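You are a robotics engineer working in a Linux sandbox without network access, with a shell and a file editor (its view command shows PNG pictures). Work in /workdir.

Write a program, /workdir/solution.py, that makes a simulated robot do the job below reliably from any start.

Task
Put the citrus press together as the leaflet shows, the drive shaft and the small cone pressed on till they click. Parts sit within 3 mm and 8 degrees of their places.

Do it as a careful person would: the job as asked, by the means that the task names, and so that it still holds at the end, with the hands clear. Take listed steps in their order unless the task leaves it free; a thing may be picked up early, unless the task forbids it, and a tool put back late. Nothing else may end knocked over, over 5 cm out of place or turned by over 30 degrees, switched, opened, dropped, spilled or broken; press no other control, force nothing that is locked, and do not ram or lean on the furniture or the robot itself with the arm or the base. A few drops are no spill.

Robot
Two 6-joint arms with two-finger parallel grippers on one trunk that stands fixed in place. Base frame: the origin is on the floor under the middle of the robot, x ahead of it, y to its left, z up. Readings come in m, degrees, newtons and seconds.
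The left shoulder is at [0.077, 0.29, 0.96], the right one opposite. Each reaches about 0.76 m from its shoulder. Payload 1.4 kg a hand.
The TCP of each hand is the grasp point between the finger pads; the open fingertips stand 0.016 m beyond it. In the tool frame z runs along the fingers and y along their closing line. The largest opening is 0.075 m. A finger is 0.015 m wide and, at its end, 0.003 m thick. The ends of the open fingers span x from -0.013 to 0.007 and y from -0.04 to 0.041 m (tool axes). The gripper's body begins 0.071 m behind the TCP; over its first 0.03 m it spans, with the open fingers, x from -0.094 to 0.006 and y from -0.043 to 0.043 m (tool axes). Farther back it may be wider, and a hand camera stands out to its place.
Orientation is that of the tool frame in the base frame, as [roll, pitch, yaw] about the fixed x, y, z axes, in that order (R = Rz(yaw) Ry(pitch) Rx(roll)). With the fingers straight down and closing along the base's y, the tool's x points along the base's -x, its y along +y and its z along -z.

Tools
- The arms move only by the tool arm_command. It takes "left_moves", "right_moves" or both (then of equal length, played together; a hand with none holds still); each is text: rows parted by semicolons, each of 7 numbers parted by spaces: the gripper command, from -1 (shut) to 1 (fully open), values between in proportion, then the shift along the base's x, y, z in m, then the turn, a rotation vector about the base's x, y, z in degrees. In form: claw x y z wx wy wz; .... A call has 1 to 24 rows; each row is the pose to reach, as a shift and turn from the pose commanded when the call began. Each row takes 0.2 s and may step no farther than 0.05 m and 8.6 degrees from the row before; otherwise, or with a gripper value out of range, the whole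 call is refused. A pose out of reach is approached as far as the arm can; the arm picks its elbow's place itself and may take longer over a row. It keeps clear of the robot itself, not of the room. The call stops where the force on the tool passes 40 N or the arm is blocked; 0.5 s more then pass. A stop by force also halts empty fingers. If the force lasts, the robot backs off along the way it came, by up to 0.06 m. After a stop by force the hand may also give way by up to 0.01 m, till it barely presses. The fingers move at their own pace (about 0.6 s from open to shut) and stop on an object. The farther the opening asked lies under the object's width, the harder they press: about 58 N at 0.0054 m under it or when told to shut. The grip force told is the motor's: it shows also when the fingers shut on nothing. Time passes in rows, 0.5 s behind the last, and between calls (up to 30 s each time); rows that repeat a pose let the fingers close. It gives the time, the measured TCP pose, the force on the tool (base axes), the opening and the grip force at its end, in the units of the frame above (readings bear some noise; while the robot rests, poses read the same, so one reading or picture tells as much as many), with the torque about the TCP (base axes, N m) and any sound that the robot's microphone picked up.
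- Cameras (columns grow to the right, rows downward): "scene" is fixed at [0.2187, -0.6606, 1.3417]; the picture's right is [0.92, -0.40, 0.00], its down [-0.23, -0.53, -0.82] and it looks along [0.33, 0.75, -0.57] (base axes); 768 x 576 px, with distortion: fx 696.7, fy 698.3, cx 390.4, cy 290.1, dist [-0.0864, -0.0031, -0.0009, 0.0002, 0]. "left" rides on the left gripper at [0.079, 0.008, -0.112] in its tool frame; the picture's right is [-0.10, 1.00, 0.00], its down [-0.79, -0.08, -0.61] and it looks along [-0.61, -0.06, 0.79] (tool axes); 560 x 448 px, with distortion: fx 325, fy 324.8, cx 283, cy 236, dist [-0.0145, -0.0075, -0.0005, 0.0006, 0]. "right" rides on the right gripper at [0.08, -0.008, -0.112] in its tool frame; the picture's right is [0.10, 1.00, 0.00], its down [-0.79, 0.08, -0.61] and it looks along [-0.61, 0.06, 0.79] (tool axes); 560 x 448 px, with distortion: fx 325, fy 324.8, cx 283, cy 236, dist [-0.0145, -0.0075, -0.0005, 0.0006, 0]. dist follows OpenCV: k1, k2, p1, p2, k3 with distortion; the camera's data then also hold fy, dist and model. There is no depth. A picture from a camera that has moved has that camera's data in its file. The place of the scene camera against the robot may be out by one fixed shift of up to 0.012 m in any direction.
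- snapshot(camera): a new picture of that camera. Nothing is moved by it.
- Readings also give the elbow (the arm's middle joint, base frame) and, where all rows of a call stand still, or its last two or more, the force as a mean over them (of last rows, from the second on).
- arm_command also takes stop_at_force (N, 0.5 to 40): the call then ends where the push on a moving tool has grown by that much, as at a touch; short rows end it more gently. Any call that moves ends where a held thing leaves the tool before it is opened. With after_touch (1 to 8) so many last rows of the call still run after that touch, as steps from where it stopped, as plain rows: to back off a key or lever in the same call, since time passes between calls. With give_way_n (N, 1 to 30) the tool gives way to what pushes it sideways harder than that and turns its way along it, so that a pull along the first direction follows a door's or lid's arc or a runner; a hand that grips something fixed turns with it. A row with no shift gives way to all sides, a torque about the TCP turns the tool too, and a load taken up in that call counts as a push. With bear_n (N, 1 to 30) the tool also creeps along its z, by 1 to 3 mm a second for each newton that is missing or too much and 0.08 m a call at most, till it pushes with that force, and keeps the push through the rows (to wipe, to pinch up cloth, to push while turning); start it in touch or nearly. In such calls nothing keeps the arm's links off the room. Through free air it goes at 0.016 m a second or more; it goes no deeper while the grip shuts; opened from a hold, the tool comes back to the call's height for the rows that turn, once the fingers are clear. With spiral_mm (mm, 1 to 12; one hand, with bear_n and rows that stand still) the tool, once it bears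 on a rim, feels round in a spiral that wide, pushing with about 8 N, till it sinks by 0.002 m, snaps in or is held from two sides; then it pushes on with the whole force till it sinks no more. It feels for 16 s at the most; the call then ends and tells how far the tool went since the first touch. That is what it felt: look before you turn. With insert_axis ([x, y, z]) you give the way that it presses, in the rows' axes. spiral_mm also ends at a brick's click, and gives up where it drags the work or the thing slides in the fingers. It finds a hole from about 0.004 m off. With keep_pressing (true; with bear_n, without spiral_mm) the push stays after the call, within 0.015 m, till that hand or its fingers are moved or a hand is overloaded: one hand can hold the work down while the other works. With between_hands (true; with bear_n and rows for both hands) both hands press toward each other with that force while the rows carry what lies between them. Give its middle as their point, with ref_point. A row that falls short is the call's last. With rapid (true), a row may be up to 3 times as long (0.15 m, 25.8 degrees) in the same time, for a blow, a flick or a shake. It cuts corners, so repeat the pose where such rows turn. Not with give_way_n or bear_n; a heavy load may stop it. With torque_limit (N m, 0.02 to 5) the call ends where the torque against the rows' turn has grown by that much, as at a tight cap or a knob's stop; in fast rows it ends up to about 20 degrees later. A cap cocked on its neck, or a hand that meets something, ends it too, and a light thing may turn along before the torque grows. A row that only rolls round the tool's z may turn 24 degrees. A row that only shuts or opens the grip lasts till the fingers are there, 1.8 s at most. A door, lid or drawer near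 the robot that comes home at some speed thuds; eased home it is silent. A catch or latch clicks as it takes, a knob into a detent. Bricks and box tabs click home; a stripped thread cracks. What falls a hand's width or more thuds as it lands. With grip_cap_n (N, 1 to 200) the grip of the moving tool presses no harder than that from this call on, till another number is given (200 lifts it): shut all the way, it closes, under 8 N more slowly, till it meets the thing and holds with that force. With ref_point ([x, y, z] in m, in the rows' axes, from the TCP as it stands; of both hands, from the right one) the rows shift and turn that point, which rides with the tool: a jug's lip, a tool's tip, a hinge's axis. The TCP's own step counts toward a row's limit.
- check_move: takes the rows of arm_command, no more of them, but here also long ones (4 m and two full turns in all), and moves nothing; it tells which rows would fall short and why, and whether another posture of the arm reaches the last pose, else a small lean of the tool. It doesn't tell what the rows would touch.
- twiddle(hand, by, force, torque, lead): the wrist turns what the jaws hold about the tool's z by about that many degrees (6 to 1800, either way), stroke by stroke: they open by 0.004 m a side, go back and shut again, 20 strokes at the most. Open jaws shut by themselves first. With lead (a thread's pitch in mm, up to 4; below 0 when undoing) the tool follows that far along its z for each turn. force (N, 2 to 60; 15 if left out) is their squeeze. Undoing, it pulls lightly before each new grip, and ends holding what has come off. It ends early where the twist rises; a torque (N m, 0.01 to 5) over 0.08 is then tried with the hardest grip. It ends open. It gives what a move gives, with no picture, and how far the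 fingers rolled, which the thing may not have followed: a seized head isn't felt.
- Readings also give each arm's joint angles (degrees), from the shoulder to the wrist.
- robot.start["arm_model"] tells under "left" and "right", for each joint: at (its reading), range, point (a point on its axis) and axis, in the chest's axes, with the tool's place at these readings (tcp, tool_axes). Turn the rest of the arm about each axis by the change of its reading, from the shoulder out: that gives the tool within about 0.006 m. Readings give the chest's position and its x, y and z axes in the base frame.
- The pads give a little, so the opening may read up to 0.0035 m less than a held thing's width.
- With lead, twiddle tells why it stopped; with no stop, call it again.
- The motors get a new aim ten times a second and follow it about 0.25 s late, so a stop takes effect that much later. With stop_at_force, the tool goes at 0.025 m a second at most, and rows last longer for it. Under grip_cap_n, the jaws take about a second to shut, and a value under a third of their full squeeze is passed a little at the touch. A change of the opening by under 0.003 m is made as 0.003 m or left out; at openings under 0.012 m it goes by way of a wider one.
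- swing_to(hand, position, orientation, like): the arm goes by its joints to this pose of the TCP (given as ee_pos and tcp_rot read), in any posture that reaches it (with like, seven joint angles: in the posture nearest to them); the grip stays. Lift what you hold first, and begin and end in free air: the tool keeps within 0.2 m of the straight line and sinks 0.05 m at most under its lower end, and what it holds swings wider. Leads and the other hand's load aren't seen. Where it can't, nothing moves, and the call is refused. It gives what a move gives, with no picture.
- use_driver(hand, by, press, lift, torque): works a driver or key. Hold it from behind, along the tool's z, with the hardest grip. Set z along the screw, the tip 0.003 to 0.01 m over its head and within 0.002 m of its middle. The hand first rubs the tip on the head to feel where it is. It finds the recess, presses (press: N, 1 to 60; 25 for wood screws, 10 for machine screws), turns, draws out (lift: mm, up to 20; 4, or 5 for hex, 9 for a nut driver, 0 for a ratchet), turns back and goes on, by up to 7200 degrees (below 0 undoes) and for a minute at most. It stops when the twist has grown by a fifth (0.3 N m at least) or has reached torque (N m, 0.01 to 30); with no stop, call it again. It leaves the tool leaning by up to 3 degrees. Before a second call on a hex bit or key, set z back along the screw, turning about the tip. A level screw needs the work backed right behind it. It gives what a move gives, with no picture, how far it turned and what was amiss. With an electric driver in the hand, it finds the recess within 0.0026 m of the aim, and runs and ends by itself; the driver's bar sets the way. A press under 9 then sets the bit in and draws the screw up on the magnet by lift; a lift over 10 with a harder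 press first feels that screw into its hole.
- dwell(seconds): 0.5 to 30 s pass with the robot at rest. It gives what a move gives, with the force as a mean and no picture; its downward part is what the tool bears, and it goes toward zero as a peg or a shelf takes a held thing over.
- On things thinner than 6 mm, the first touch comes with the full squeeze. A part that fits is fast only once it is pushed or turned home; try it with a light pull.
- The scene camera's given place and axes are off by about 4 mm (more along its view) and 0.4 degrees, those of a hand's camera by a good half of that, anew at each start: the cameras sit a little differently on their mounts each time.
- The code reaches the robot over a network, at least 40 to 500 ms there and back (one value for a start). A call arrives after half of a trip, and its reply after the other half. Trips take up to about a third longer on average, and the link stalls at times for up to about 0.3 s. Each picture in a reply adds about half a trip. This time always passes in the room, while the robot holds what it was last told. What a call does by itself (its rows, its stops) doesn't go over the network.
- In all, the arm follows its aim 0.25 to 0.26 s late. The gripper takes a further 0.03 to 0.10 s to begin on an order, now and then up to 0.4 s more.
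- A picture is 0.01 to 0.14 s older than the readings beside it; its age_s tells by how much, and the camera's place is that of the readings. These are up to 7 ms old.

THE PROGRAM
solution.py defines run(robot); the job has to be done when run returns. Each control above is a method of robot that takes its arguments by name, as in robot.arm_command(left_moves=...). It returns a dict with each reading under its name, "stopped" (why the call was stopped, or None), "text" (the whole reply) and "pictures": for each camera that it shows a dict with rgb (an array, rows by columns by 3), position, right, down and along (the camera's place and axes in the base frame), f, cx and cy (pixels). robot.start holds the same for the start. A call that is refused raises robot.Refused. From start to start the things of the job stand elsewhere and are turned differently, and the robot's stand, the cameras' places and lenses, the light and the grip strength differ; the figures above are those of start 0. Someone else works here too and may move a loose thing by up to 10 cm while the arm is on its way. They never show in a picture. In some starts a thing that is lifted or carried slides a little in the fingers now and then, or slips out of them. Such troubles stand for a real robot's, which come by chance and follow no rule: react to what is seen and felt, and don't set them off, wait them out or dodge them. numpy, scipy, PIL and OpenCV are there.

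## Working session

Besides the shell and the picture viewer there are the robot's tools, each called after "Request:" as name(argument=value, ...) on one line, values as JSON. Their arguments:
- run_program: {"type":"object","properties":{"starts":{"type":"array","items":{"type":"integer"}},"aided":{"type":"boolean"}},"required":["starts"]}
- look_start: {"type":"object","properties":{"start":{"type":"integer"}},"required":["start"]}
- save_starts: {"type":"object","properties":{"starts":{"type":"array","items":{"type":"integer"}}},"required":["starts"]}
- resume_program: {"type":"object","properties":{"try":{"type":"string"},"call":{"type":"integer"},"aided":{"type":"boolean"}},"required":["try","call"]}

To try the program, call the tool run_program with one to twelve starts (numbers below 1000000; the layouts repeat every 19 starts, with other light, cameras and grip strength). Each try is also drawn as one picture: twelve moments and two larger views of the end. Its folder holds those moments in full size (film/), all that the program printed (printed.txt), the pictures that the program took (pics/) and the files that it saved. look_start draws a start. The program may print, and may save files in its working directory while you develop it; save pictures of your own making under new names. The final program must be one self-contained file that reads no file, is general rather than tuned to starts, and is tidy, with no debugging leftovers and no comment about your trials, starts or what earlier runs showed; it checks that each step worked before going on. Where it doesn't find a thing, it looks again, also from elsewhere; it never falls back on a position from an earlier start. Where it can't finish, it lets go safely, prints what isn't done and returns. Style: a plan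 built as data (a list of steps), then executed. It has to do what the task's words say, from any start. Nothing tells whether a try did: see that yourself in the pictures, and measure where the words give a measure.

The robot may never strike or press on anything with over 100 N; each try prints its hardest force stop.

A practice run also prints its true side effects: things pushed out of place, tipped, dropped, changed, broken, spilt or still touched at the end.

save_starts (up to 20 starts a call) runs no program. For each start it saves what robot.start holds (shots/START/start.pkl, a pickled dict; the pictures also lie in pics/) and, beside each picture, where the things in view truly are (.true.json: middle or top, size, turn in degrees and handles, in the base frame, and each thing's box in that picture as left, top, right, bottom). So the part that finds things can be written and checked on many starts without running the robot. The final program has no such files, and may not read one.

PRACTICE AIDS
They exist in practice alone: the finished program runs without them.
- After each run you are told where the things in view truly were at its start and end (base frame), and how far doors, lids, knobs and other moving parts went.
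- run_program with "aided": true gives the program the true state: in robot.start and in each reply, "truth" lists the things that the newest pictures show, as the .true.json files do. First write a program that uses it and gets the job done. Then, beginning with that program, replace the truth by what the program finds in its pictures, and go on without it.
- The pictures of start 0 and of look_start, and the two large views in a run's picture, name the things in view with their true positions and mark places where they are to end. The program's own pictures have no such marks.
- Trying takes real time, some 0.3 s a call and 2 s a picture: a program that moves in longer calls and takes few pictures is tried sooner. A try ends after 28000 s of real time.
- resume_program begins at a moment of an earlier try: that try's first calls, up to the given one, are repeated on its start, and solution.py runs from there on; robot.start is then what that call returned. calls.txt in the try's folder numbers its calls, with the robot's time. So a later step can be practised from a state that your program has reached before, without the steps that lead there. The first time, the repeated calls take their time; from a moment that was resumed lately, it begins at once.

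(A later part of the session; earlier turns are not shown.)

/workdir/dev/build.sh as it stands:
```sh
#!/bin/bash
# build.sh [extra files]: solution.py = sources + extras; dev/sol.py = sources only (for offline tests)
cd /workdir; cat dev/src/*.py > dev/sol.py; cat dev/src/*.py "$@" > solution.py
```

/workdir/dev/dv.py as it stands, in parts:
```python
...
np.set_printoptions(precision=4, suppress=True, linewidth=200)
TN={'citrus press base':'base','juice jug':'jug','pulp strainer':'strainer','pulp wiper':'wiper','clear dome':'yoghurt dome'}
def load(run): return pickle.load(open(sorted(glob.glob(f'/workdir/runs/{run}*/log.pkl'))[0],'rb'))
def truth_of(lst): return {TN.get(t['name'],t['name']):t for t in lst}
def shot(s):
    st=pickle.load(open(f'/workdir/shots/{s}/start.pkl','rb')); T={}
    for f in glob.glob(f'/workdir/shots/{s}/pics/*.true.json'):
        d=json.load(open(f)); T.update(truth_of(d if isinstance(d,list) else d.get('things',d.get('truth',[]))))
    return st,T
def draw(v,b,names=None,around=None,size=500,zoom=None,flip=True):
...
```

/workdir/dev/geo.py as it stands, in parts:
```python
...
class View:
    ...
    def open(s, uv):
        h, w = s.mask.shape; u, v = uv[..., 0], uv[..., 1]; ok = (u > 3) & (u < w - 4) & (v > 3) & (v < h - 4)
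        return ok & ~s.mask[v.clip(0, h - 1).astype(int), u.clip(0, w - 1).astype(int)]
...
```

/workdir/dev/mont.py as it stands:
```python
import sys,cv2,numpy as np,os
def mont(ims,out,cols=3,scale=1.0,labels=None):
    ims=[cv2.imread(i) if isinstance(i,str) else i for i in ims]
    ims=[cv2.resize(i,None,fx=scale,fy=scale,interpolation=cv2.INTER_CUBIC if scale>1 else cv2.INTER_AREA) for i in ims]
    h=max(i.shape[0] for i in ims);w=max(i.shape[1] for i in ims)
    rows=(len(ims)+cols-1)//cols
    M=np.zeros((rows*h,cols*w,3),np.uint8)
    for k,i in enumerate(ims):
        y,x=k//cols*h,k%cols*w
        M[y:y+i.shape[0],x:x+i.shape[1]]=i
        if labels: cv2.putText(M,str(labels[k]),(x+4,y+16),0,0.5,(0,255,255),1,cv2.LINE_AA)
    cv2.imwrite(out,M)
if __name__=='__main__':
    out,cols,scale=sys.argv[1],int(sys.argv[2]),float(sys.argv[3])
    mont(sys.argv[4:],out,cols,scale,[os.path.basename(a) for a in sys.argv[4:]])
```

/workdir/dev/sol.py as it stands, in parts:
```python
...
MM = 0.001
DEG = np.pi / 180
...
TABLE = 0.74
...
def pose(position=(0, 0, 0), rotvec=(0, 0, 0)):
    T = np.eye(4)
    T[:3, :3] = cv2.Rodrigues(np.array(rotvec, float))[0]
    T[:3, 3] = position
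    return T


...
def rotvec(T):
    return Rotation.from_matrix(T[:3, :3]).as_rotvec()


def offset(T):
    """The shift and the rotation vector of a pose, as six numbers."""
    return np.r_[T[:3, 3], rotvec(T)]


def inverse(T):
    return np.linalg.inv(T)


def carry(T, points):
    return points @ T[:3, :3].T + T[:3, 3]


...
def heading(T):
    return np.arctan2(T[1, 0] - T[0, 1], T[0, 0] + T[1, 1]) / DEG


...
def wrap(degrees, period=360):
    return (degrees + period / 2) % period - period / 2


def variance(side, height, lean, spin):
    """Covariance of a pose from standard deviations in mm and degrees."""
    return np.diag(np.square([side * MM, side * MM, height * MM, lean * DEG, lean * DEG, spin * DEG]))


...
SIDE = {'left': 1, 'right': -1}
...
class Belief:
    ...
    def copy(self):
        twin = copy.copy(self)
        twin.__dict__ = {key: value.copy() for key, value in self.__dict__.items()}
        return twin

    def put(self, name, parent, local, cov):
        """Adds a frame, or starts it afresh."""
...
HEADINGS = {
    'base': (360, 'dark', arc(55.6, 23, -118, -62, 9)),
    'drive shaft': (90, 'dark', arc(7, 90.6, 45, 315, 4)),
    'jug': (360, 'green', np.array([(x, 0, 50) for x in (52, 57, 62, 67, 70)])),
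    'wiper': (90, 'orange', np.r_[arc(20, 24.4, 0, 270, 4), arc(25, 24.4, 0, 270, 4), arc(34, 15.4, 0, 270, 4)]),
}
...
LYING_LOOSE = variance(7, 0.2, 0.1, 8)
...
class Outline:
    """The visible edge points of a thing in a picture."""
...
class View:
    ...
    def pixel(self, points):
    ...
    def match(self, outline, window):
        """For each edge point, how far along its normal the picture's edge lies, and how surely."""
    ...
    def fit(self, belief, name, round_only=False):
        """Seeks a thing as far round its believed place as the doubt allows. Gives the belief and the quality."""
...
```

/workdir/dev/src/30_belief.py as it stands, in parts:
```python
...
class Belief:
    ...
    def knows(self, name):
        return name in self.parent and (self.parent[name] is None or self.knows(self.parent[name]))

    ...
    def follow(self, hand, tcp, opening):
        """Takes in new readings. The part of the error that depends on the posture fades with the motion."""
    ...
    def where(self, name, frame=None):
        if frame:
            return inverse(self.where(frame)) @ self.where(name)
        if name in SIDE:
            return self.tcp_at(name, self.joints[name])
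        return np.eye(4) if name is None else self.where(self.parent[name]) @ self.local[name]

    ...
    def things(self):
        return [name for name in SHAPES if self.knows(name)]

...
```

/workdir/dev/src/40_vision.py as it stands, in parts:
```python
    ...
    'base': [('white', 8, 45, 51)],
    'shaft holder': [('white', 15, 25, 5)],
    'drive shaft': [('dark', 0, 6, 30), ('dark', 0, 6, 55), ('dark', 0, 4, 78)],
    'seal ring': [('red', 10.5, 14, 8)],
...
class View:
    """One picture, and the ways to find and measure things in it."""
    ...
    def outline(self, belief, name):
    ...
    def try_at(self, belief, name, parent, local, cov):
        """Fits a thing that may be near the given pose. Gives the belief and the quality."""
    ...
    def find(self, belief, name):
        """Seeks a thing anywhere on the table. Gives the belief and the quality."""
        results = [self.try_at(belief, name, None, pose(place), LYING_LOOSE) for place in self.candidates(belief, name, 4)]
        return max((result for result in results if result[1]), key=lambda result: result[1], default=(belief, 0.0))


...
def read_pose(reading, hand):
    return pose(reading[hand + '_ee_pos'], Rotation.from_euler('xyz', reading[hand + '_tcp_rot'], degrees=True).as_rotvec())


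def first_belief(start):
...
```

View /workdir/tmp/a.png

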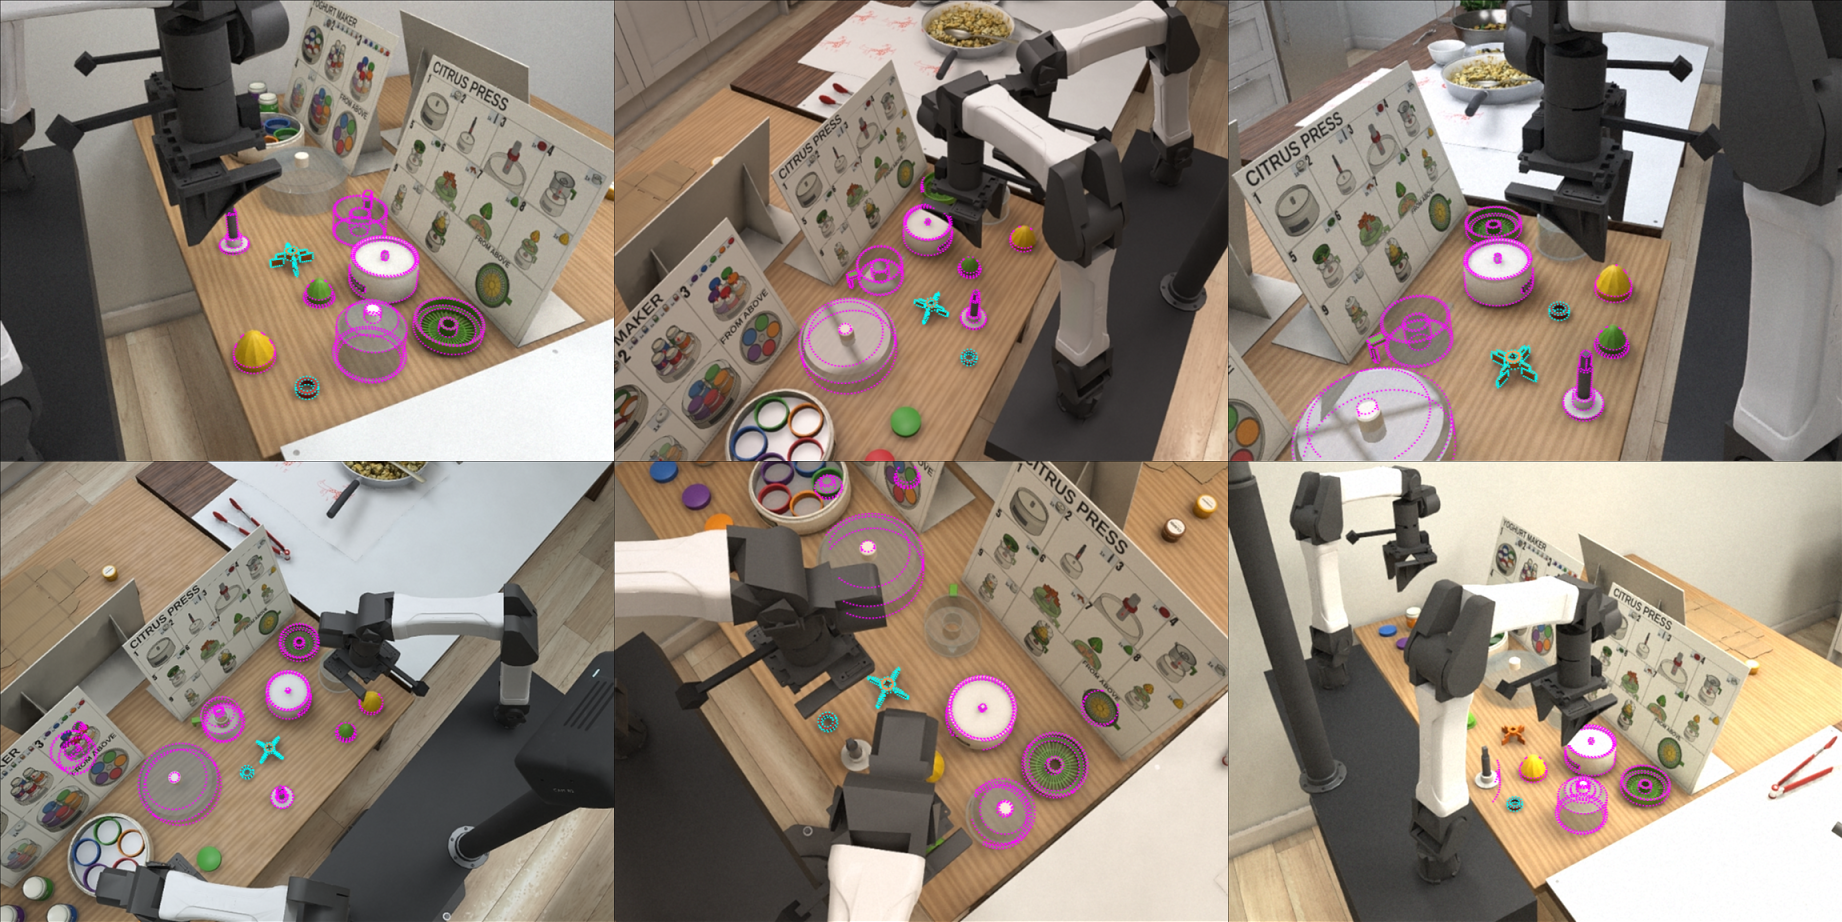

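```bash
cd /workdir; ls dev/src
```

```text
10_math.py
20_shapes.py
30_belief.py
40_vision.py
```

```bash
cd /workdir; cat >> dev/dv.py <<'E'
ORDER=['base','strainer','large cone','wiper','seal ring','small cone','shaft holder','drive shaft','dust cover','jug','yoghurt dome']
def frames(L,b):
    """yields views in order, following the readings in belief holder b[0]"""
    for i,(n,kw,o) in enumerate(L):
        if 'left_ee_pos' in o:
            for h in SIDE: b[0].follow(h,read_pose(o,h),o[h+'_grip_width'])
        for c,p in o.get('pictures',{}).items(): yield i,View(c,p),truth_of(o.get('truth',[]))
def short(n): return n.split()[-1][:3]+n[0]
E
cat > tmp/t2.py <<'E'
import sys; sys.path.insert(0,'dev')
from dv import *
L=load(sys.argv[1]); B=[first_belief(L[0][2])]; ims=[]; V=[]
for i,v,T in frames(L,B):
    b=B[0]; t0=time.time(); out=[]
    if v.camera in SIDE:
        f,q=v.fit(b,v.camera); out.append('fing %.2f'%q)
        if q>0.3: b=f
    for n in ORDER:
        if b.knows(n): f,q=v.fit(b,n); tag=''
        elif n=='drive shaft':
            if not b.knows('shaft holder'): continue
            f,q=v.try_at(b,n,'shaft holder',pose(5*MM*Z),variance(.7,.3,.7,8)); tag='*'
        else: f,q=v.find(b,n); tag='*'
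        if q:
            d=np.linalg.norm(f.where(n,v.lens)[:3,3]-b.where(n,v.lens)[:3,3])*1000 if b.knows(n) else 0
            out.append('%s%s %.2f(%.1f)'%(tag,short(n),q,d))
            if q>(0.4 if tag and n!='yoghurt dome' else 0.3): b=f
    B[0]=b
    print(i,v.camera,'%.1fs'%(time.time()-t0),' '.join(out)); ims.append(draw(v,b)); V.append((v.camera,v.data,b))
for h in SIDE: print(h,b.local[h+' arm']/DEG,offset(inverse(first_belief(L[0][2]).local[h+' lens'])@b.local[h+' lens'])*1000, b.local[h+' lens'][:3,3]*1000)
T=truth_of(L[0][2]['truth'])
for n in b.things():
    if n in T: print(n,(b.where(n)[:2,3]-T[n]['centre'][:2])*1000,wrap(heading(b.where(n))-T[n]['yaw'],90) if n in HEADINGS else '')
pickle.dump(V,open('tmp/V%s.pkl'%sys.argv[1],'wb'))
mont([m for m in ims if m.shape[0]<500][:9],'tmp/a.png',3,1)
E
python tmp/t2.py 003; python tmp/t2.py 004
```

```text
0 scene 6.9s *basb 0.74(0.0) *strs 0.69(0.0) *conl 0.72(0.0) *wipw 0.55(0.0) *rins 0.74(0.0) *cons 0.62(0.0) *hols 0.71(0.0) *shad 0.65(0.0) *covd 0.22(0.0) *jugj 0.43(0.0) *domy 0.26(0.0)
0 right 1.7s fing 0.62 basb 0.49(21.6) strs 0.35(3.8) conl 0.27(6.2) wipw 0.23(0.5) rins 0.48(3.3) cons 0.60(1.9) hols 0.62(1.0) shad 0.51(0.3) *covd 0.44(0.0) jugj 0.27(1.8) *domy 0.54(0.0)
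0 left 0.8s fing 0.62 basb 0.56(17.9) strs 0.61(2.5) conl 0.31(2.3) wipw 0.47(1.8) rins 0.43(1.2) cons 0.37(1.6) hols 0.63(0.8) shad 0.42(0.7) covd 0.34(1.1) jugj 0.37(0.6) domy 0.33(1.4)
2 scene 0.4s basb 0.74(0.2) strs 0.68(0.1) conl 0.67(0.4) wipw 0.55(0.1) rins 0.74(0.1) cons 0.67(0.3) hols 0.74(0.2) shad 0.64(0.1) covd 0.35(0.3) jugj 0.43(0.1) domy 0.10(0.6)
9 right 0.4s fing 0.61 basb 0.91(3.6) conl 0.53(4.6) wipw 0.54(1.7) rins 0.66(0.6) cons 0.53(1.0) covd 0.43(0.8) jugj 0.28(0.2)
14 right 0.4s fing 0.64 basb 0.80(3.1) strs 0.66(2.8) conl 0.65(1.0) wipw 0.65(0.3) rins 0.78(0.2) covd 0.27(0.2)
19 right 0.4s fing 0.66 basb 0.91(5.5) strs 0.72(1.7) conl 0.65(2.3) wipw 0.51(1.0) rins 0.73(0.2) cons 0.69(0.3) hols 0.69(0.3) shad 0.73(0.4) covd 0.39(0.4)
24 right 0.4s fing 0.62 basb 0.56(6.3) strs 0.48(2.6) wipw 0.34(1.3) rins 0.79(0.3) covd 0.26(0.4) jugj 0.20(0.6)
29 right 0.2s fing 0.60 basb 0.76(6.1) strs 0.73(0.9) rins 0.67(0.8) covd 0.27(0.7) jugj 0.34(0.5)
34 right 0.3s fing 0.58 basb 0.76(4.2) strs 0.66(0.9) covd 0.15(0.7) domy 0.14(1.6)
39 right 0.2s fing 0.68 basb 0.75(7.0) wipw 0.60(1.2) rins 0.71(0.4) jugj 0.65(0.4)
43 right 0.2s fing 0.67 strs 0.80(2.2) jugj 0.38(1.4) domy 0.09(0.6)
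46 right 0.1s fing 0.66 jugj 0.45(3.5) domy 0.15(1.6)
49 right 0.2s fing 0.61 basb 0.91(2.3) strs 0.73(1.7) jugj 0.43(0.3) domy 0.08(0.5)
50 scene 0.3s basb 0.66(0.1) conl 0.56(0.2) wipw 0.55(0.0) cons 0.73(0.1) hols 0.76(0.1) shad 0.66(0.0) jugj 0.44(0.1) domy 0.10(0.5)
left [ 0.3013  1.0585 -1.0297 -1.1938  0.0275 -2.5168  0.21  ] [ 3.2075  1.3567 -6.1861 -7.4862 -1.7311 -0.8953] [  80.7677   11.5974 -117.3188]
right [-2.2386  1.5191 -1.1115  2.5346 -2.228   0.2773  0.2294] [  0.5592   1.23    -5.1222 -13.0619   6.0689  -4.5043] [  80.9415   -7.2709 -116.121 ]
base [ 3.0977 -7.9057] -0.8406163082204188
shaft holder [ 5.3597 -4.5461] 
drive shaft [ 5.1075 -4.4451] -1.1515519606042517
seal ring [ 3.7853 -5.8857] 
jug [  2.1087 -13.911 ] 5.966879592839199
strainer [ 1.4064 -9.8035] 
wiper [ 5.3947 -6.189 ] -1.1727731918345512
small cone [ 3.7782 -4.6579] 
large cone [ 1.8906 -5.2683] 
dust cover [ 0.1587 -7.801 ] 
yoghurt dome [ 218.2528 -316.0252] 
0 scene 5.7s *basb 0.69(0.0) *strs 0.73(0.0) *conl 0.75(0.0) *wipw 0.48(0.0) *rins 0.78(0.0) *cons 0.65(0.0) *hols 0.26(0.0) *covd 0.51(0.0) *jugj 0.36(0.0) *domy 0.24(0.0)
0 right 2.1s fing 0.62 basb 0.67(13.6) strs 0.49(2.8) conl 0.73(1.2) wipw 0.47(1.2) rins 0.78(0.3) cons 0.69(0.7) *hols 0.66(0.0) *shad 0.55(0.0) covd 0.59(0.4) *jugj 0.19(0.0) *domy 0.30(0.0)
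0 left 2.4s fing 0.62 basb 0.47(10.6) strs 0.24(1.6) conl 0.30(4.7) wipw 0.16(2.8) rins 0.19(4.7) cons 0.33(8.8) hols 0.37(1.0) shad 0.12(1.8) covd 0.22(1.9) *jugj 0.51(0.0) *domy 0.20(0.0)
5 right 1.6s fing 0.67 conl 0.13(7.4) rins 0.69(9.8) covd 0.61(1.7) *domy 0.17(0.0)
9 right 1.6s fing 0.65 basb 0.64(2.1) conl 0.08(1.4) wipw 0.69(0.9) rins 0.70(0.7) cons 0.73(0.3) hols 0.62(0.7) covd 0.39(0.7) jugj 0.25(1.0) *domy 0.21(0.0)
13 right 1.4s fing 0.63 basb 0.65(2.8) strs 0.45(0.8) conl 0.07(1.0) wipw 0.60(0.7) rins 0.68(0.4) cons 0.67(0.3) hols 0.62(0.3) shad 0.67(0.3) covd 0.43(0.2) jugj 0.24(1.1) *domy 0.13(0.0)
17 right 1.0s fing 0.63 basb 0.50(1.8) strs 0.40(1.6) conl 0.11(1.7) wipw 0.49(0.6) rins 0.52(1.0) cons 0.66(0.1) covd 0.31(0.4) *domy 0.36(0.0)
18 scene 0.3s basb 0.70(0.4) strs 0.73(0.1) wipw 0.47(0.1) rins 0.78(0.1) covd 0.51(0.6) jugj 0.12(1.2) domy 0.05(0.5)
22 right 0.3s fing 0.67 basb 0.59(4.4) conl 0.12(1.1) wipw 0.62(1.9) cons 0.75(0.7) hols 0.72(0.3) shad 0.74(0.1)
26 right 0.5s fing 0.67 basb 0.62(1.5) conl 0.12(0.9) wipw 0.57(0.7) cons 0.73(0.3) hols 0.67(0.4) shad 0.80(0.0) covd 0.47(0.2) jugj 0.12(2.4)
30 right 0.4s fing 0.66 basb 0.57(1.2) strs 0.43(0.5) conl 0.04(0.7) wipw 0.59(0.7) cons 0.74(0.2) hols 0.44(0.2) shad 0.64(0.0) covd 0.34(0.5) jugj 0.23(1.4)
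31 scene 0.2s basb 0.71(0.1) strs 0.73(0.1) conl 0.08(0.1) rins 0.74(0.1) covd 0.50(0.3) jugj 0.12(1.2) domy 0.05(0.2)
35 right 0.5s fing 0.63 basb 0.69(3.9) strs 0.68(1.2) conl 0.09(0.2) covd 0.52(0.4) jugj 0.10(0.5) domy 0.03(0.8)
39 right 0.4s fing 0.65 basb 0.56(3.3) strs 0.62(1.7) conl 0.09(0.4) wipw 0.56(0.6) hols 0.76(0.1) covd 0.42(0.4) jugj 0.09(0.5)
43 right 0.4s fing 0.66 basb 0.60(4.0) strs 0.47(0.5) conl 0.06(0.3) wipw 0.49(0.3) covd 0.39(0.3) jugj 0.17(2.0) domy 0.11(3.5)
44 scene 0.2s basb 0.29(0.0) strs 0.73(0.1) covd 0.48(0.1) jugj 0.12(1.3) domy 0.05(0.4)
48 right 0.3s fing 0.63 basb 0.81(5.8) strs 0.70(0.9) jugj 0.12(1.3) domy 0.03(2.5)
52 right 0.4s fing 0.64 basb 0.79(3.2) strs 0.53(0.9) covd 0.54(0.5) jugj 0.12(1.1) domy 0.10(2.1)
56 right 0.4s fing 0.66 basb 0.42(8.8) strs 0.38(1.8) conl 0.08(0.3) hols 0.20(2.6) shad 0.12(3.3) covd 0.13(0.5) jugj 0.11(0.6)
57 scene 0.2s strs 0.60(0.1) hols 0.72(0.2) shad 0.69(0.1) covd 0.55(0.2) domy 0.05(0.3)
61 right 0.3s fing 0.68 basb 0.69(2.1) strs 0.74(2.0) jugj 0.10(1.7)
65 right 0.4s fing 0.62 basb 0.64(4.4) strs 0.65(0.6) covd 0.32(0.2) jugj 0.13(0.9) domy 0.10(2.9)
66 scene 0.3s basb 0.65(0.0) strs 0.73(0.1) conl 0.12(0.2) wipw 0.30(0.0) rins 0.76(0.0) cons 0.73(0.1) covd 0.52(0.1) jugj 0.12(1.3) domy 0.05(0.4)
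73 left 0.3s fing 0.66 basb 0.67(10.2) wipw 0.26(7.7) hols 0.30(7.6) shad 0.08(0.3) jugj 0.10(0.9)
77 left 0.4s fing 0.64 basb 0.49(6.5) strs 0.40(6.3) conl 0.14(1.4) wipw 0.56(1.1) cons 0.67(0.8) hols 0.69(0.6) shad 0.57(0.2) covd 0.43(0.2) domy 0.16(2.1)
81 left 0.5s fing 0.63 basb 0.64(3.4) strs 0.62(1.0) conl 0.06(0.5) wipw 0.34(2.7) cons 0.57(1.2) hols 0.62(0.7) shad 0.59(0.1) jugj 0.07(3.0) domy 0.20(0.8)
85 left 0.5s fing 0.66 basb 0.53(9.5) conl 0.14(0.7) wipw 0.64(3.2) rins 0.08(1.0) cons 0.71(0.5) hols 0.70(0.3) shad 0.65(0.1) covd 0.26(0.2) jugj 0.19(3.0) domy 0.34(1.9)
86 scene 0.1s strs 0.04(0.0) domy 0.05(0.2)
90 left 0.3s fing 0.67 conl 0.08(4.8) wipw 0.54(6.8) cons 0.72(3.1)
94 left 0.4s fing 0.66 basb 0.40(3.1) conl 0.10(0.8) wipw 0.79(2.2) rins 0.17(0.4) cons 0.72(1.0) covd 0.44(0.2) jugj 0.14(1.7)
98 left 0.5s fing 0.69 basb 0.63(2.5) strs 0.61(1.5) conl 0.11(0.7) wipw 0.65(0.8) rins 0.24(0.3) cons 0.60(0.5) hols 0.62(0.1) covd 0.34(0.3) jugj 0.05(1.1) domy 0.08(1.9)
102 left 0.4s fing 0.64 basb 0.57(4.8) conl 0.11(0.3) wipw 0.55(1.3) cons 0.53(2.2) hols 0.75(0.2) shad 0.74(0.1) jugj 0.21(2.1)
103 scene 0.1s strs 0.04(0.1) domy 0.05(0.4)
107 left 0.4s fing 0.68 basb 0.91(2.7) conl 0.07(2.4) wipw 0.61(2.1) rins 0.15(1.2) cons 0.71(0.3) hols 0.73(0.2) shad 0.75(0.1) jugj 0.05(1.7)
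111 left 0.2s fing 0.68 wipw 0.67(2.4) jugj 0.06(6.6)
115 left 0.3s fing 0.45 basb 0.78(1.9) wipw 0.66(2.1) shad 0.45(0.3) jugj 0.14(2.2)
119 left 0.4s fing 0.69 basb 0.61(1.5) strs 0.51(1.3) wipw 0.58(1.8) cons 0.62(0.8) hols 0.51(0.5) shad 0.49(0.2) covd 0.38(0.1) jugj 0.30(3.4) domy 0.19(1.0)
120 scene 0.1s strs 0.04(0.1) domy 0.05(0.5)
124 left 0.2s fing 0.64 basb 0.36(8.9) strs 0.45(3.8) jugj 0.10(1.8) domy 0.10(1.0)
128 left 0.3s fing 0.64 jugj 0.07(1.0)
132 left 0.2s fing 0.65 jugj 0.12(9.5)
133 scene 0.1s strs 0.04(0.0) domy 0.05(0.4)
137 left 0.3s fing 0.58 basb 0.48(5.5) strs 0.39(3.8) covd 0.33(0.4) jugj 0.20(1.7) domy 0.04(1.2)
141 left 0.3s fing 0.66 basb 0.72(2.6) strs 0.74(2.1) jugj 0.16(0.6) domy 0.16(1.2)
145 left 0.4s fing 0.66 basb 0.60(0.4) strs 0.68(2.1) covd 0.44(0.4) jugj 0.15(0.4) domy 0.10(0.7)
146 scene 0.1s strs 0.03(0.0) domy 0.05(0.4)
150 scene 0.1s strs 0.03(0.0) domy 0.05(0.2)
left [-2.8849  1.0258 -0.5019  2.4645 -3.5398  1.5327  0.1657] [  1.1935  -3.5324  -2.8866  -9.0529 -12.2381   5.4856] [  84.1108    7.5896 -111.9688]
right [ 1.4937  1.999  -2.388   1.4541  2.1592 -0.8796  0.2081] [ -1.0942   1.5618  -0.5285 -10.9589   7.1904  -5.436 ] [  78.7615  -10.0498 -112.5662]
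base [-1.9428 12.323 ] 7.278753981620298
shaft holder [-6.3408  9.2456] 
drive shaft [-6.2214  9.1736] 1.1399138150567296
seal ring [-0.2153  9.4842] 
jug [124.1342 -68.1066] 39.99999989702121
strainer [ 0.461  13.3959] 
wiper [-5.7616 11.2249] 1.3335053743189746
small cone [-4.3535  9.0401] 
large cone [-2.127  10.1906] 
dust cover [-0.1982 10.5228] 
yoghurt dome [ 188.3703 -656.2928] 
```

```bash
cd /workdir; cat > tmp/t3.py <<'E'
import sys; sys.path.insert(0,'dev')
from dv import *
V=pickle.load(open('tmp/V004.pkl','rb'))+pickle.load(open('tmp/V003.pkl','rb'))
ims=[]
for k in (1,2):
    c,p,b=V[k]; ims.append(draw(View(c,p),b,zoom=1.3))
mont(ims,'tmp/a.png',2,1)
ims=[]
for k,(c,p,b) in enumerate(V):
    v=View(c,p); o=v.outline(b,'base')
    if c!='scene' and o and len(o.pixels)>230: ims.append(draw(v,b,around='base',size=480))
print(len(ims)); mont(ims[::max(1,len(ims)//6)][:6],'tmp/b.png',3,1)
E
python tmp/t3.py
```

```text
20
```

View /workdir/tmp/a.png

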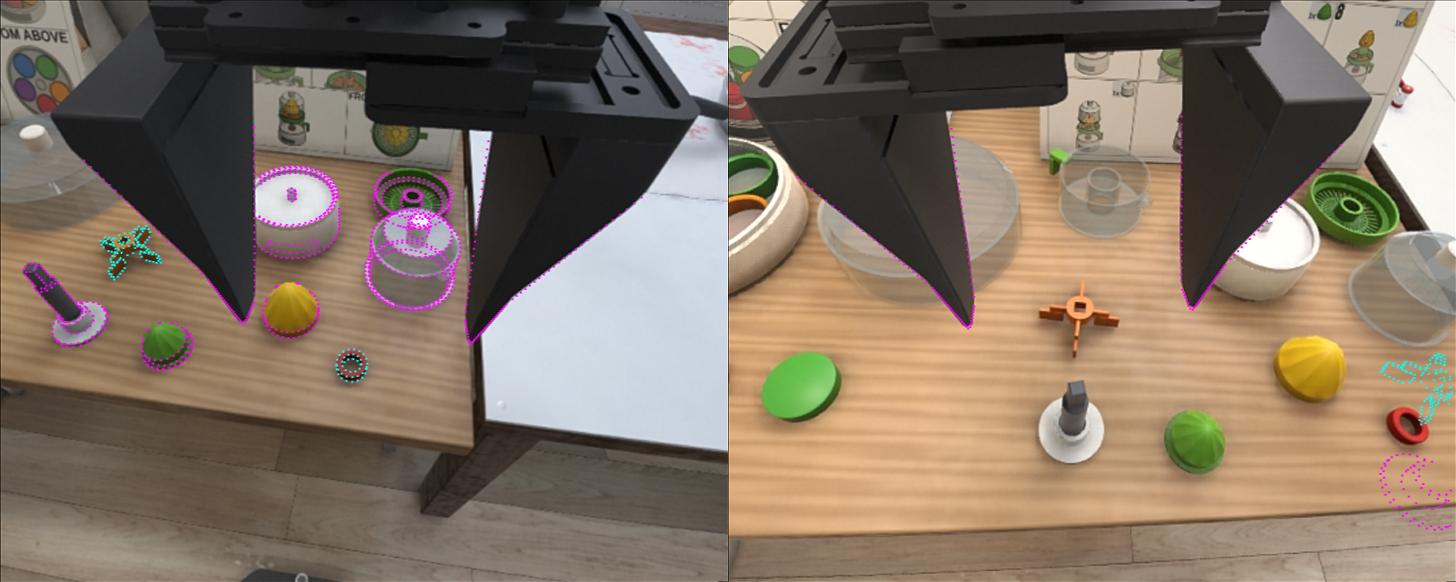

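View /workdir/tmp/b.png

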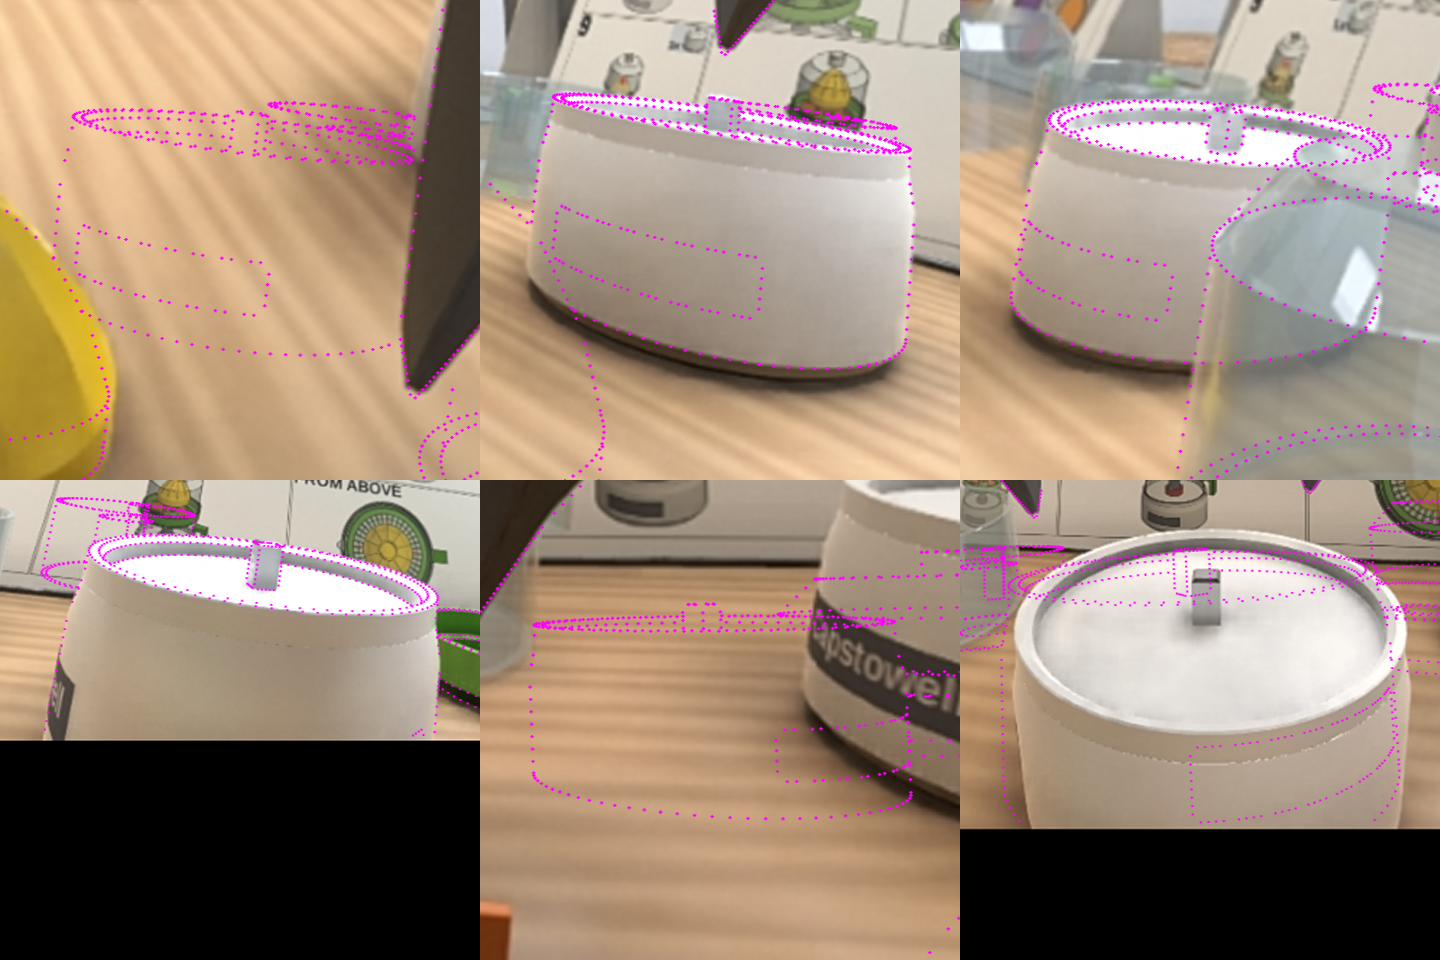

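```bash
cd /workdir; sed -i 's/V.append((v.camera,v.data,b))/V.append((v.camera,v.data,b.copy()))/' tmp/t2.py; cat > tmp/t4.py <<'E'
import sys; sys.path.insert(0,'dev')
from dv import *
ims=[];lab=[]
for s in range(19):
    st,T=shot(s); b=first_belief(st); b.put('base',None,pose([*T['base']['centre'][:2],TABLE]),LYING_LOOSE)
    print(s,T['base']['yaw'],T['jug']['yaw'],end=' | ')
    best=None
    for c in ('scene','left','right'):
        v=View(c,st['pictures'][c]); ims.append(draw(v,b,names=['-'],around='base',size=150)); lab.append('%d %d'%(s,T['base']['yaw']) if c=='scene' else '')
mont(ims,'tmp/a.png',12,1,lab)
E
python tmp/t4.py
```

```text
0 -90.0 50.0 | 1 -96.0 50.0 | 2 -88.0 50.0 | 3 -80.0 50.0 | 4 -88.0 50.0 | 5 -91.0 50.0 | 6 -97.0 50.0 | 7 -89.0 50.0 | 8 92.0 50.0 | 9 -89.0 46.0 | 10 -86.0 50.0 | 11 -96.0 50.0 | 12 -175.0 50.0 | 13 -88.0 50.0 | 14 -90.0 50.0 | 15 -84.0 50.0 | 16 -90.0 50.0 | 17 0.0 50.0 | 18 -91.0 50.0 | 
```

View /workdir/tmp/a.png

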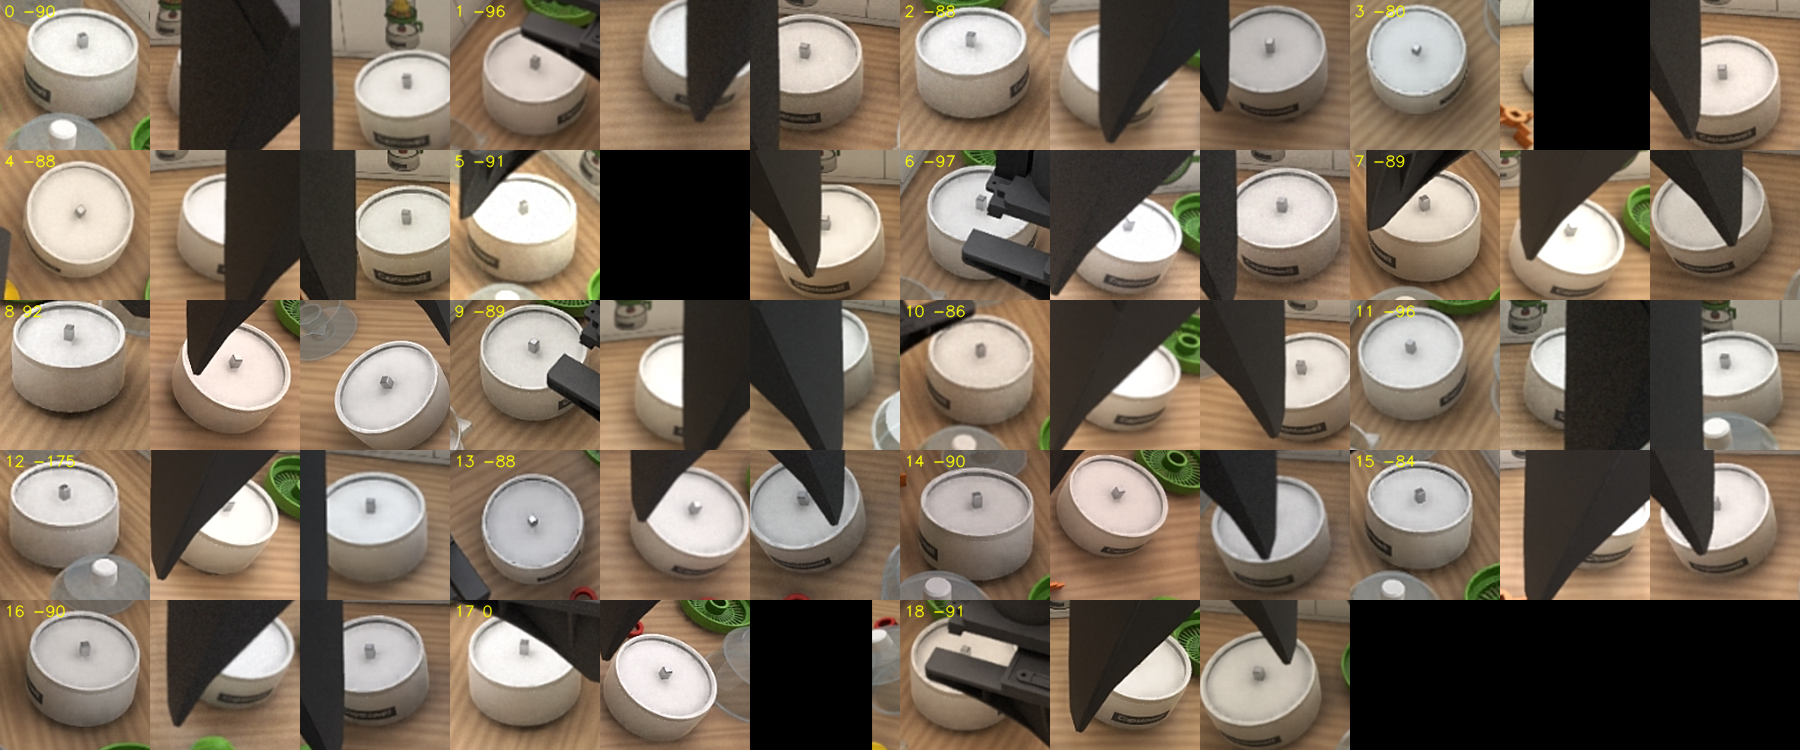

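```bash
cd /workdir
cat > tmp/t5.py <<'E'
import sys; sys.path.insert(0,'dev')
from dv import *
import sol
E=[];R=[];ims=[]
for s in range(19):
    st,T=shot(s); b=first_belief(st)
    for h in SIDE:
        v=View(h,st['pictures'][h]); f,q=v.fit(b,h)
        D=f.local[h+' lens']; N=b.local[h+' lens']
        e=np.r_[(D[:3,3]-N[:3,3])*1000, rotvec(D@inverse(N))/DEG]; E.append(e)
        o=v.outline(f,h); g,su=v.match(o,1.0)
        R.append((o,g,su))
        if s in(1,7) : 
            im=draw(v,f,zoom=3,flip=False); ims.append(im[480:1050,330:1400])
E=np.array(E); print('left',E[0::2].mean(0),E[0::2].std(0)); print('right',E[1::2].mean(0),E[1::2].std(0))
print(N[:3,3], np.std([first_belief(shot(s)[0]).local['right lens'][:3,3] for s in range(6)],0))
mont(ims,'tmp/a.png',2,0.85)
E
python tmp/t5.py
```

```text
left [ 0.9963  0.8682 -3.7928  0.0492 -0.5275  0.1277] [2.0383 1.9494 2.0871 0.1437 0.1    0.0475]
right [ 0.5205  0.8004 -3.2369 -0.1953 -0.5862 -0.1465] [1.9927 1.6444 1.9604 0.0747 0.0969 0.0502]
[ 0.0783 -0.0074 -0.1113] [0.0008 0.0008 0.0002]
```

View /workdir/tmp/a.png

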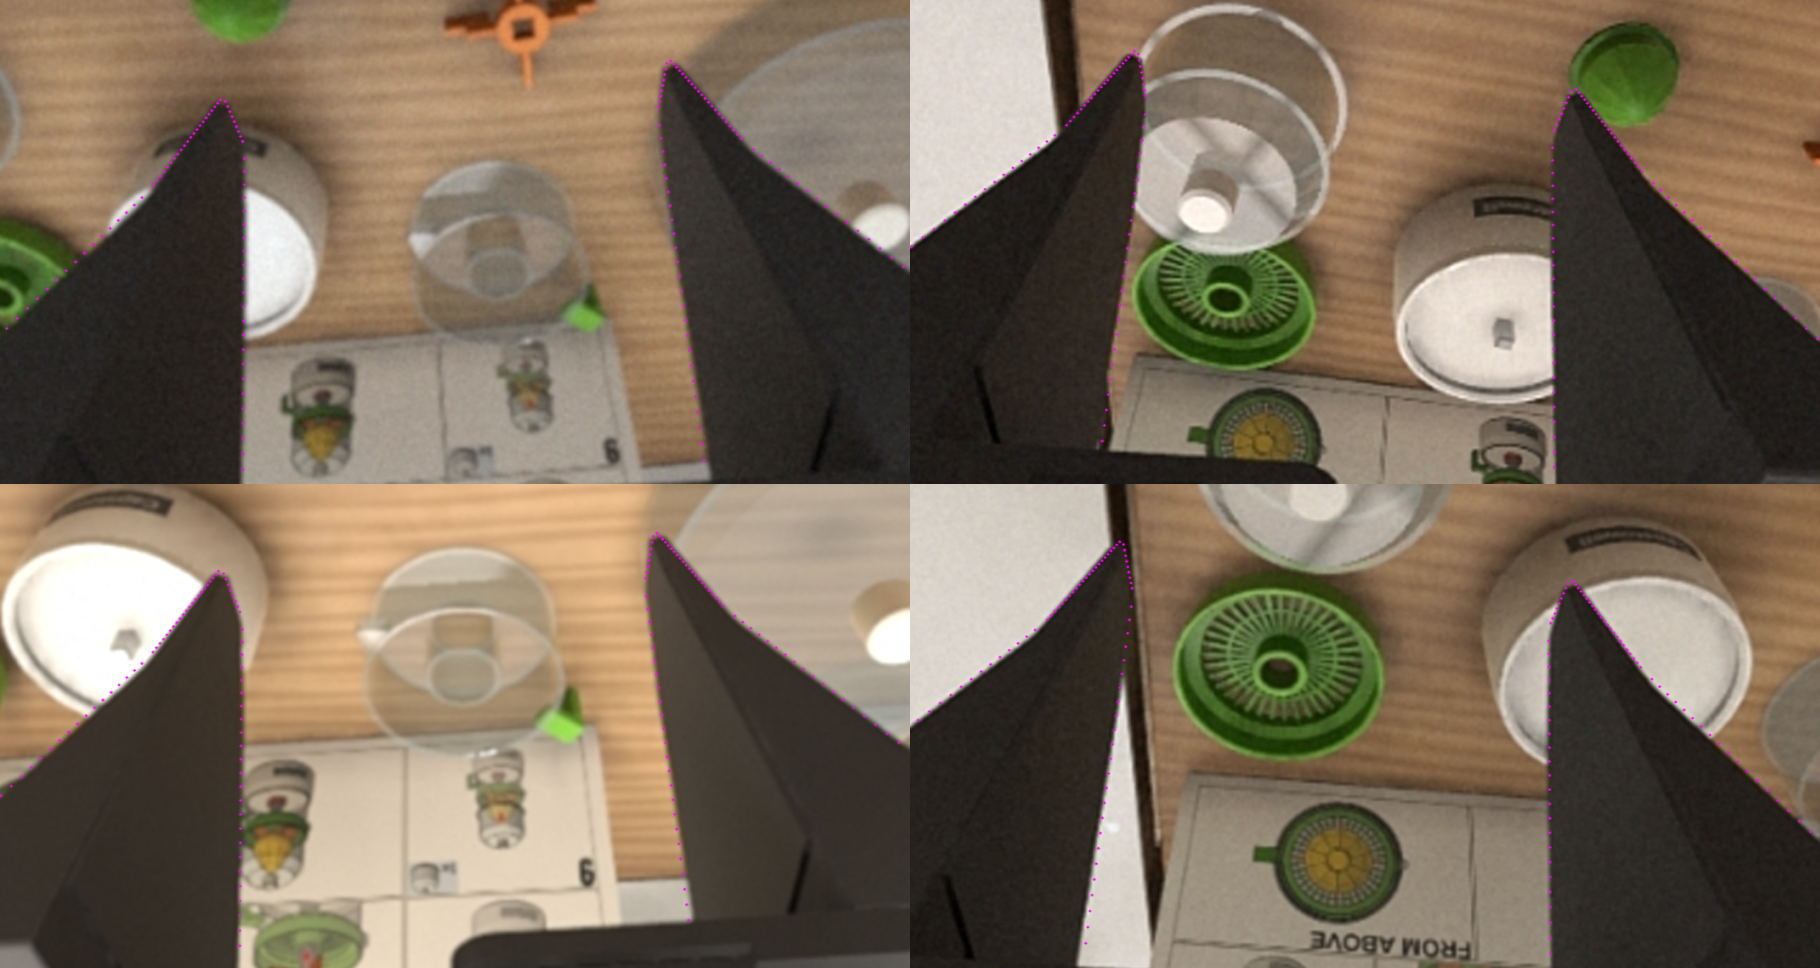

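```bash
cd /workdir; cat > tmp/t6.py <<'E'
import sys; sys.path.insert(0,'dev')
from dv import *
import sol
from scipy.optimize import least_squares
S=[]  # (view, mount id, opening)
M=[]
for s in range(19):
    st,T=shot(s); b=first_belief(st)
    for h in SIDE:
        v=View(h,st['pictures'][h]); f,q=v.fit(b,h); M.append((b.local[h+' lens'],f.local[h+' lens'])); S.append((v,len(M)-1,st[h+'_grip_width']))
L=load('005'); B=[first_belief(L[0][2])]; lastw=0
for i,v,T in frames(L,B):
    w=B[0].opening['right']
    if v.camera=='right' and w<0.07 and w>0.005: S.append((v,21,w))
print(len(S))
P0=np.array([(6.8,2,14),(7.2,6.4,-14.5),(7.6,23,-57),(6.8,0.8,14),(-4.4,0,14),(-30,0,-22)],float)
SG=np.array([(.7,1,2),(.7,2,3),(1,3,.01),(.7,1,2),(2,.3,2),(3,.3,.01)])
segs=[(0,1,6),(1,2,8),(3,4,3),(4,5,8)]
def pts(P,w):
    out=[];tan=[]
    for sd in (1,-1):
        for a,b,n in segs:
            f=(np.arange(n)[:,None]+1)/(n+1); p=(P[a]+f*(P[b]-P[a]))*MM; p[:,1]=sd*(p[:,1]+w/2); out.append(p); tan.append(np.tile((P[b]-P[a])*(1,sd,1)/np.linalg.norm(P[b]-P[a]),(n,1)))
    return np.vstack(out),np.vstack(tan)
def lens(k,m): T=M[k][0].copy(); T[:3,3]+=m[:3]*MM; T[:3,:3]=pose(rotvec=m[3:]*DEG)[:3,:3]@T[:3,:3]; return T
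m0=np.array([np.r_[(D[:3,3]-N[:3,3])*1000, rotvec(D@inverse(N))/DEG] for N,D in M])
P=np.array([(6.5,1.1,12.6),(7.2,6.4,-14.5),(7.6,23,-57),(6.5,1.1,12.6),(-4.4,0,12.7),(-30,0,-22)],float)
x=np.r_[P.ravel(),m0.ravel()]
for win in (1.5,1,1):
    P=x[:18].reshape(6,3); m=x[18:].reshape(-1,6); obs=[]
    for v,k,w in S:
        p,t=pts(P,w); I=inverse(lens(k,m[k])); uv=v.pixel(carry(I,p)); tt=v.pixel(carry(I,p+1e-4*t))-uv; n=tt[:,::-1]*(-1,1)/np.linalg.norm(tt,axis=1)[:,None]
        g,su=v.match(Outline(uv,n,None,None,None),win); obs.append((uv+g[:,None]*n,n,su))
    def res(x):
        P=x[:18].reshape(6,3); m=x[18:].reshape(-1,6); r=[((P-P0)/SG).ravel(),(m/np.array([2,2,2,.2,.2,.2])).ravel()]
        for (v,k,w),(u,n,su) in zip(S,obs):
            e=((v.pixel(carry(inverse(lens(k,m[k])),pts(P,w)[0]))-u)*n).sum(1)*su/0.3; r.append(e/(1+e*e/4)**.25)
        return np.concatenate(r)
    o=least_squares(res,x,max_nfev=6); x=o.x
    print(o.cost, x[:18].reshape(6,3).round(1).tolist()); m=x[18:].reshape(-1,6); print(m.mean(0),m.std(0))
r=res(x)[18+6*len(M):].reshape(len(S),-1)*0.3; print(r.mean(0).round(2),r.std(0).round(2))
E
python tmp/t6.py
```

```text
45
516.5225681962285 [[6.6, 2.8, 14.7], [6.6, 7.7, -12.3], [6.9, 25.9, -57.0], [6.8, 0.3, 16.1], [-4.5, -0.2, 15.8], [-37.2, 0.7, -22.0]]
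[ 0.3304  0.8302 -0.2235 -0.0757  0.0018 -0.0115] [2.0511 1.824  2.0601 0.1295 0.1141 0.1019]
527.1173645857822 [[6.5, 2.9, 14.7], [6.4, 7.5, -11.3], [7.0, 25.9, -57.0], [6.8, 0.3, 16.5], [-5.5, -0.2, 15.0], [-38.1, 1.1, -22.0]]
[ 0.4164  0.8354 -0.2603 -0.0796  0.003  -0.0062] [2.0575 1.837  2.0652 0.129  0.115  0.1107]
476.392585051162 [[6.5, 2.9, 14.6], [6.5, 7.5, -11.4], [7.0, 25.9, -57.0], [6.8, 0.4, 16.7], [-5.7, -0.3, 14.6], [-38.2, 1.2, -22.0]]
[ 0.4243  0.8128 -0.2872 -0.0861  0.0025 -0.0127] [2.0578 1.8403 2.0765 0.1332 0.1138 0.1054]
[ 0.01  0.01  0.02  0.02  0.01  0.02 -0.01 -0.    0.01 -0.    0.02  0.05  0.01 -0.09  0.01  0.02  0.01  0.3   0.04 -0.25 -0.27 -0.15 -0.05  0.02  0.18 -0.01  0.01  0.01  0.02  0.02  0.01  0.04  0.02
  0.01  0.   -0.06 -0.09 -0.01  0.22  0.03  0.04 -0.03 -0.33 -0.03  0.24  0.19  0.09  0.02 -0.09 -0.17] [0.06 0.07 0.11 0.11 0.06 0.08 0.07 0.05 0.06 0.09 0.07 0.13 0.13 0.23 0.12 0.1  0.08 0.14 0.12 0.13 0.11 0.13 0.13 0.18 0.16 0.1  0.11 0.16 0.1  0.11 0.12 0.08 0.06 0.08 0.09 0.14 0.14 0.14 0.21
 0.13 0.17 0.17 0.16 0.17 0.15 0.12 0.14 0.19 0.22 0.26]
```

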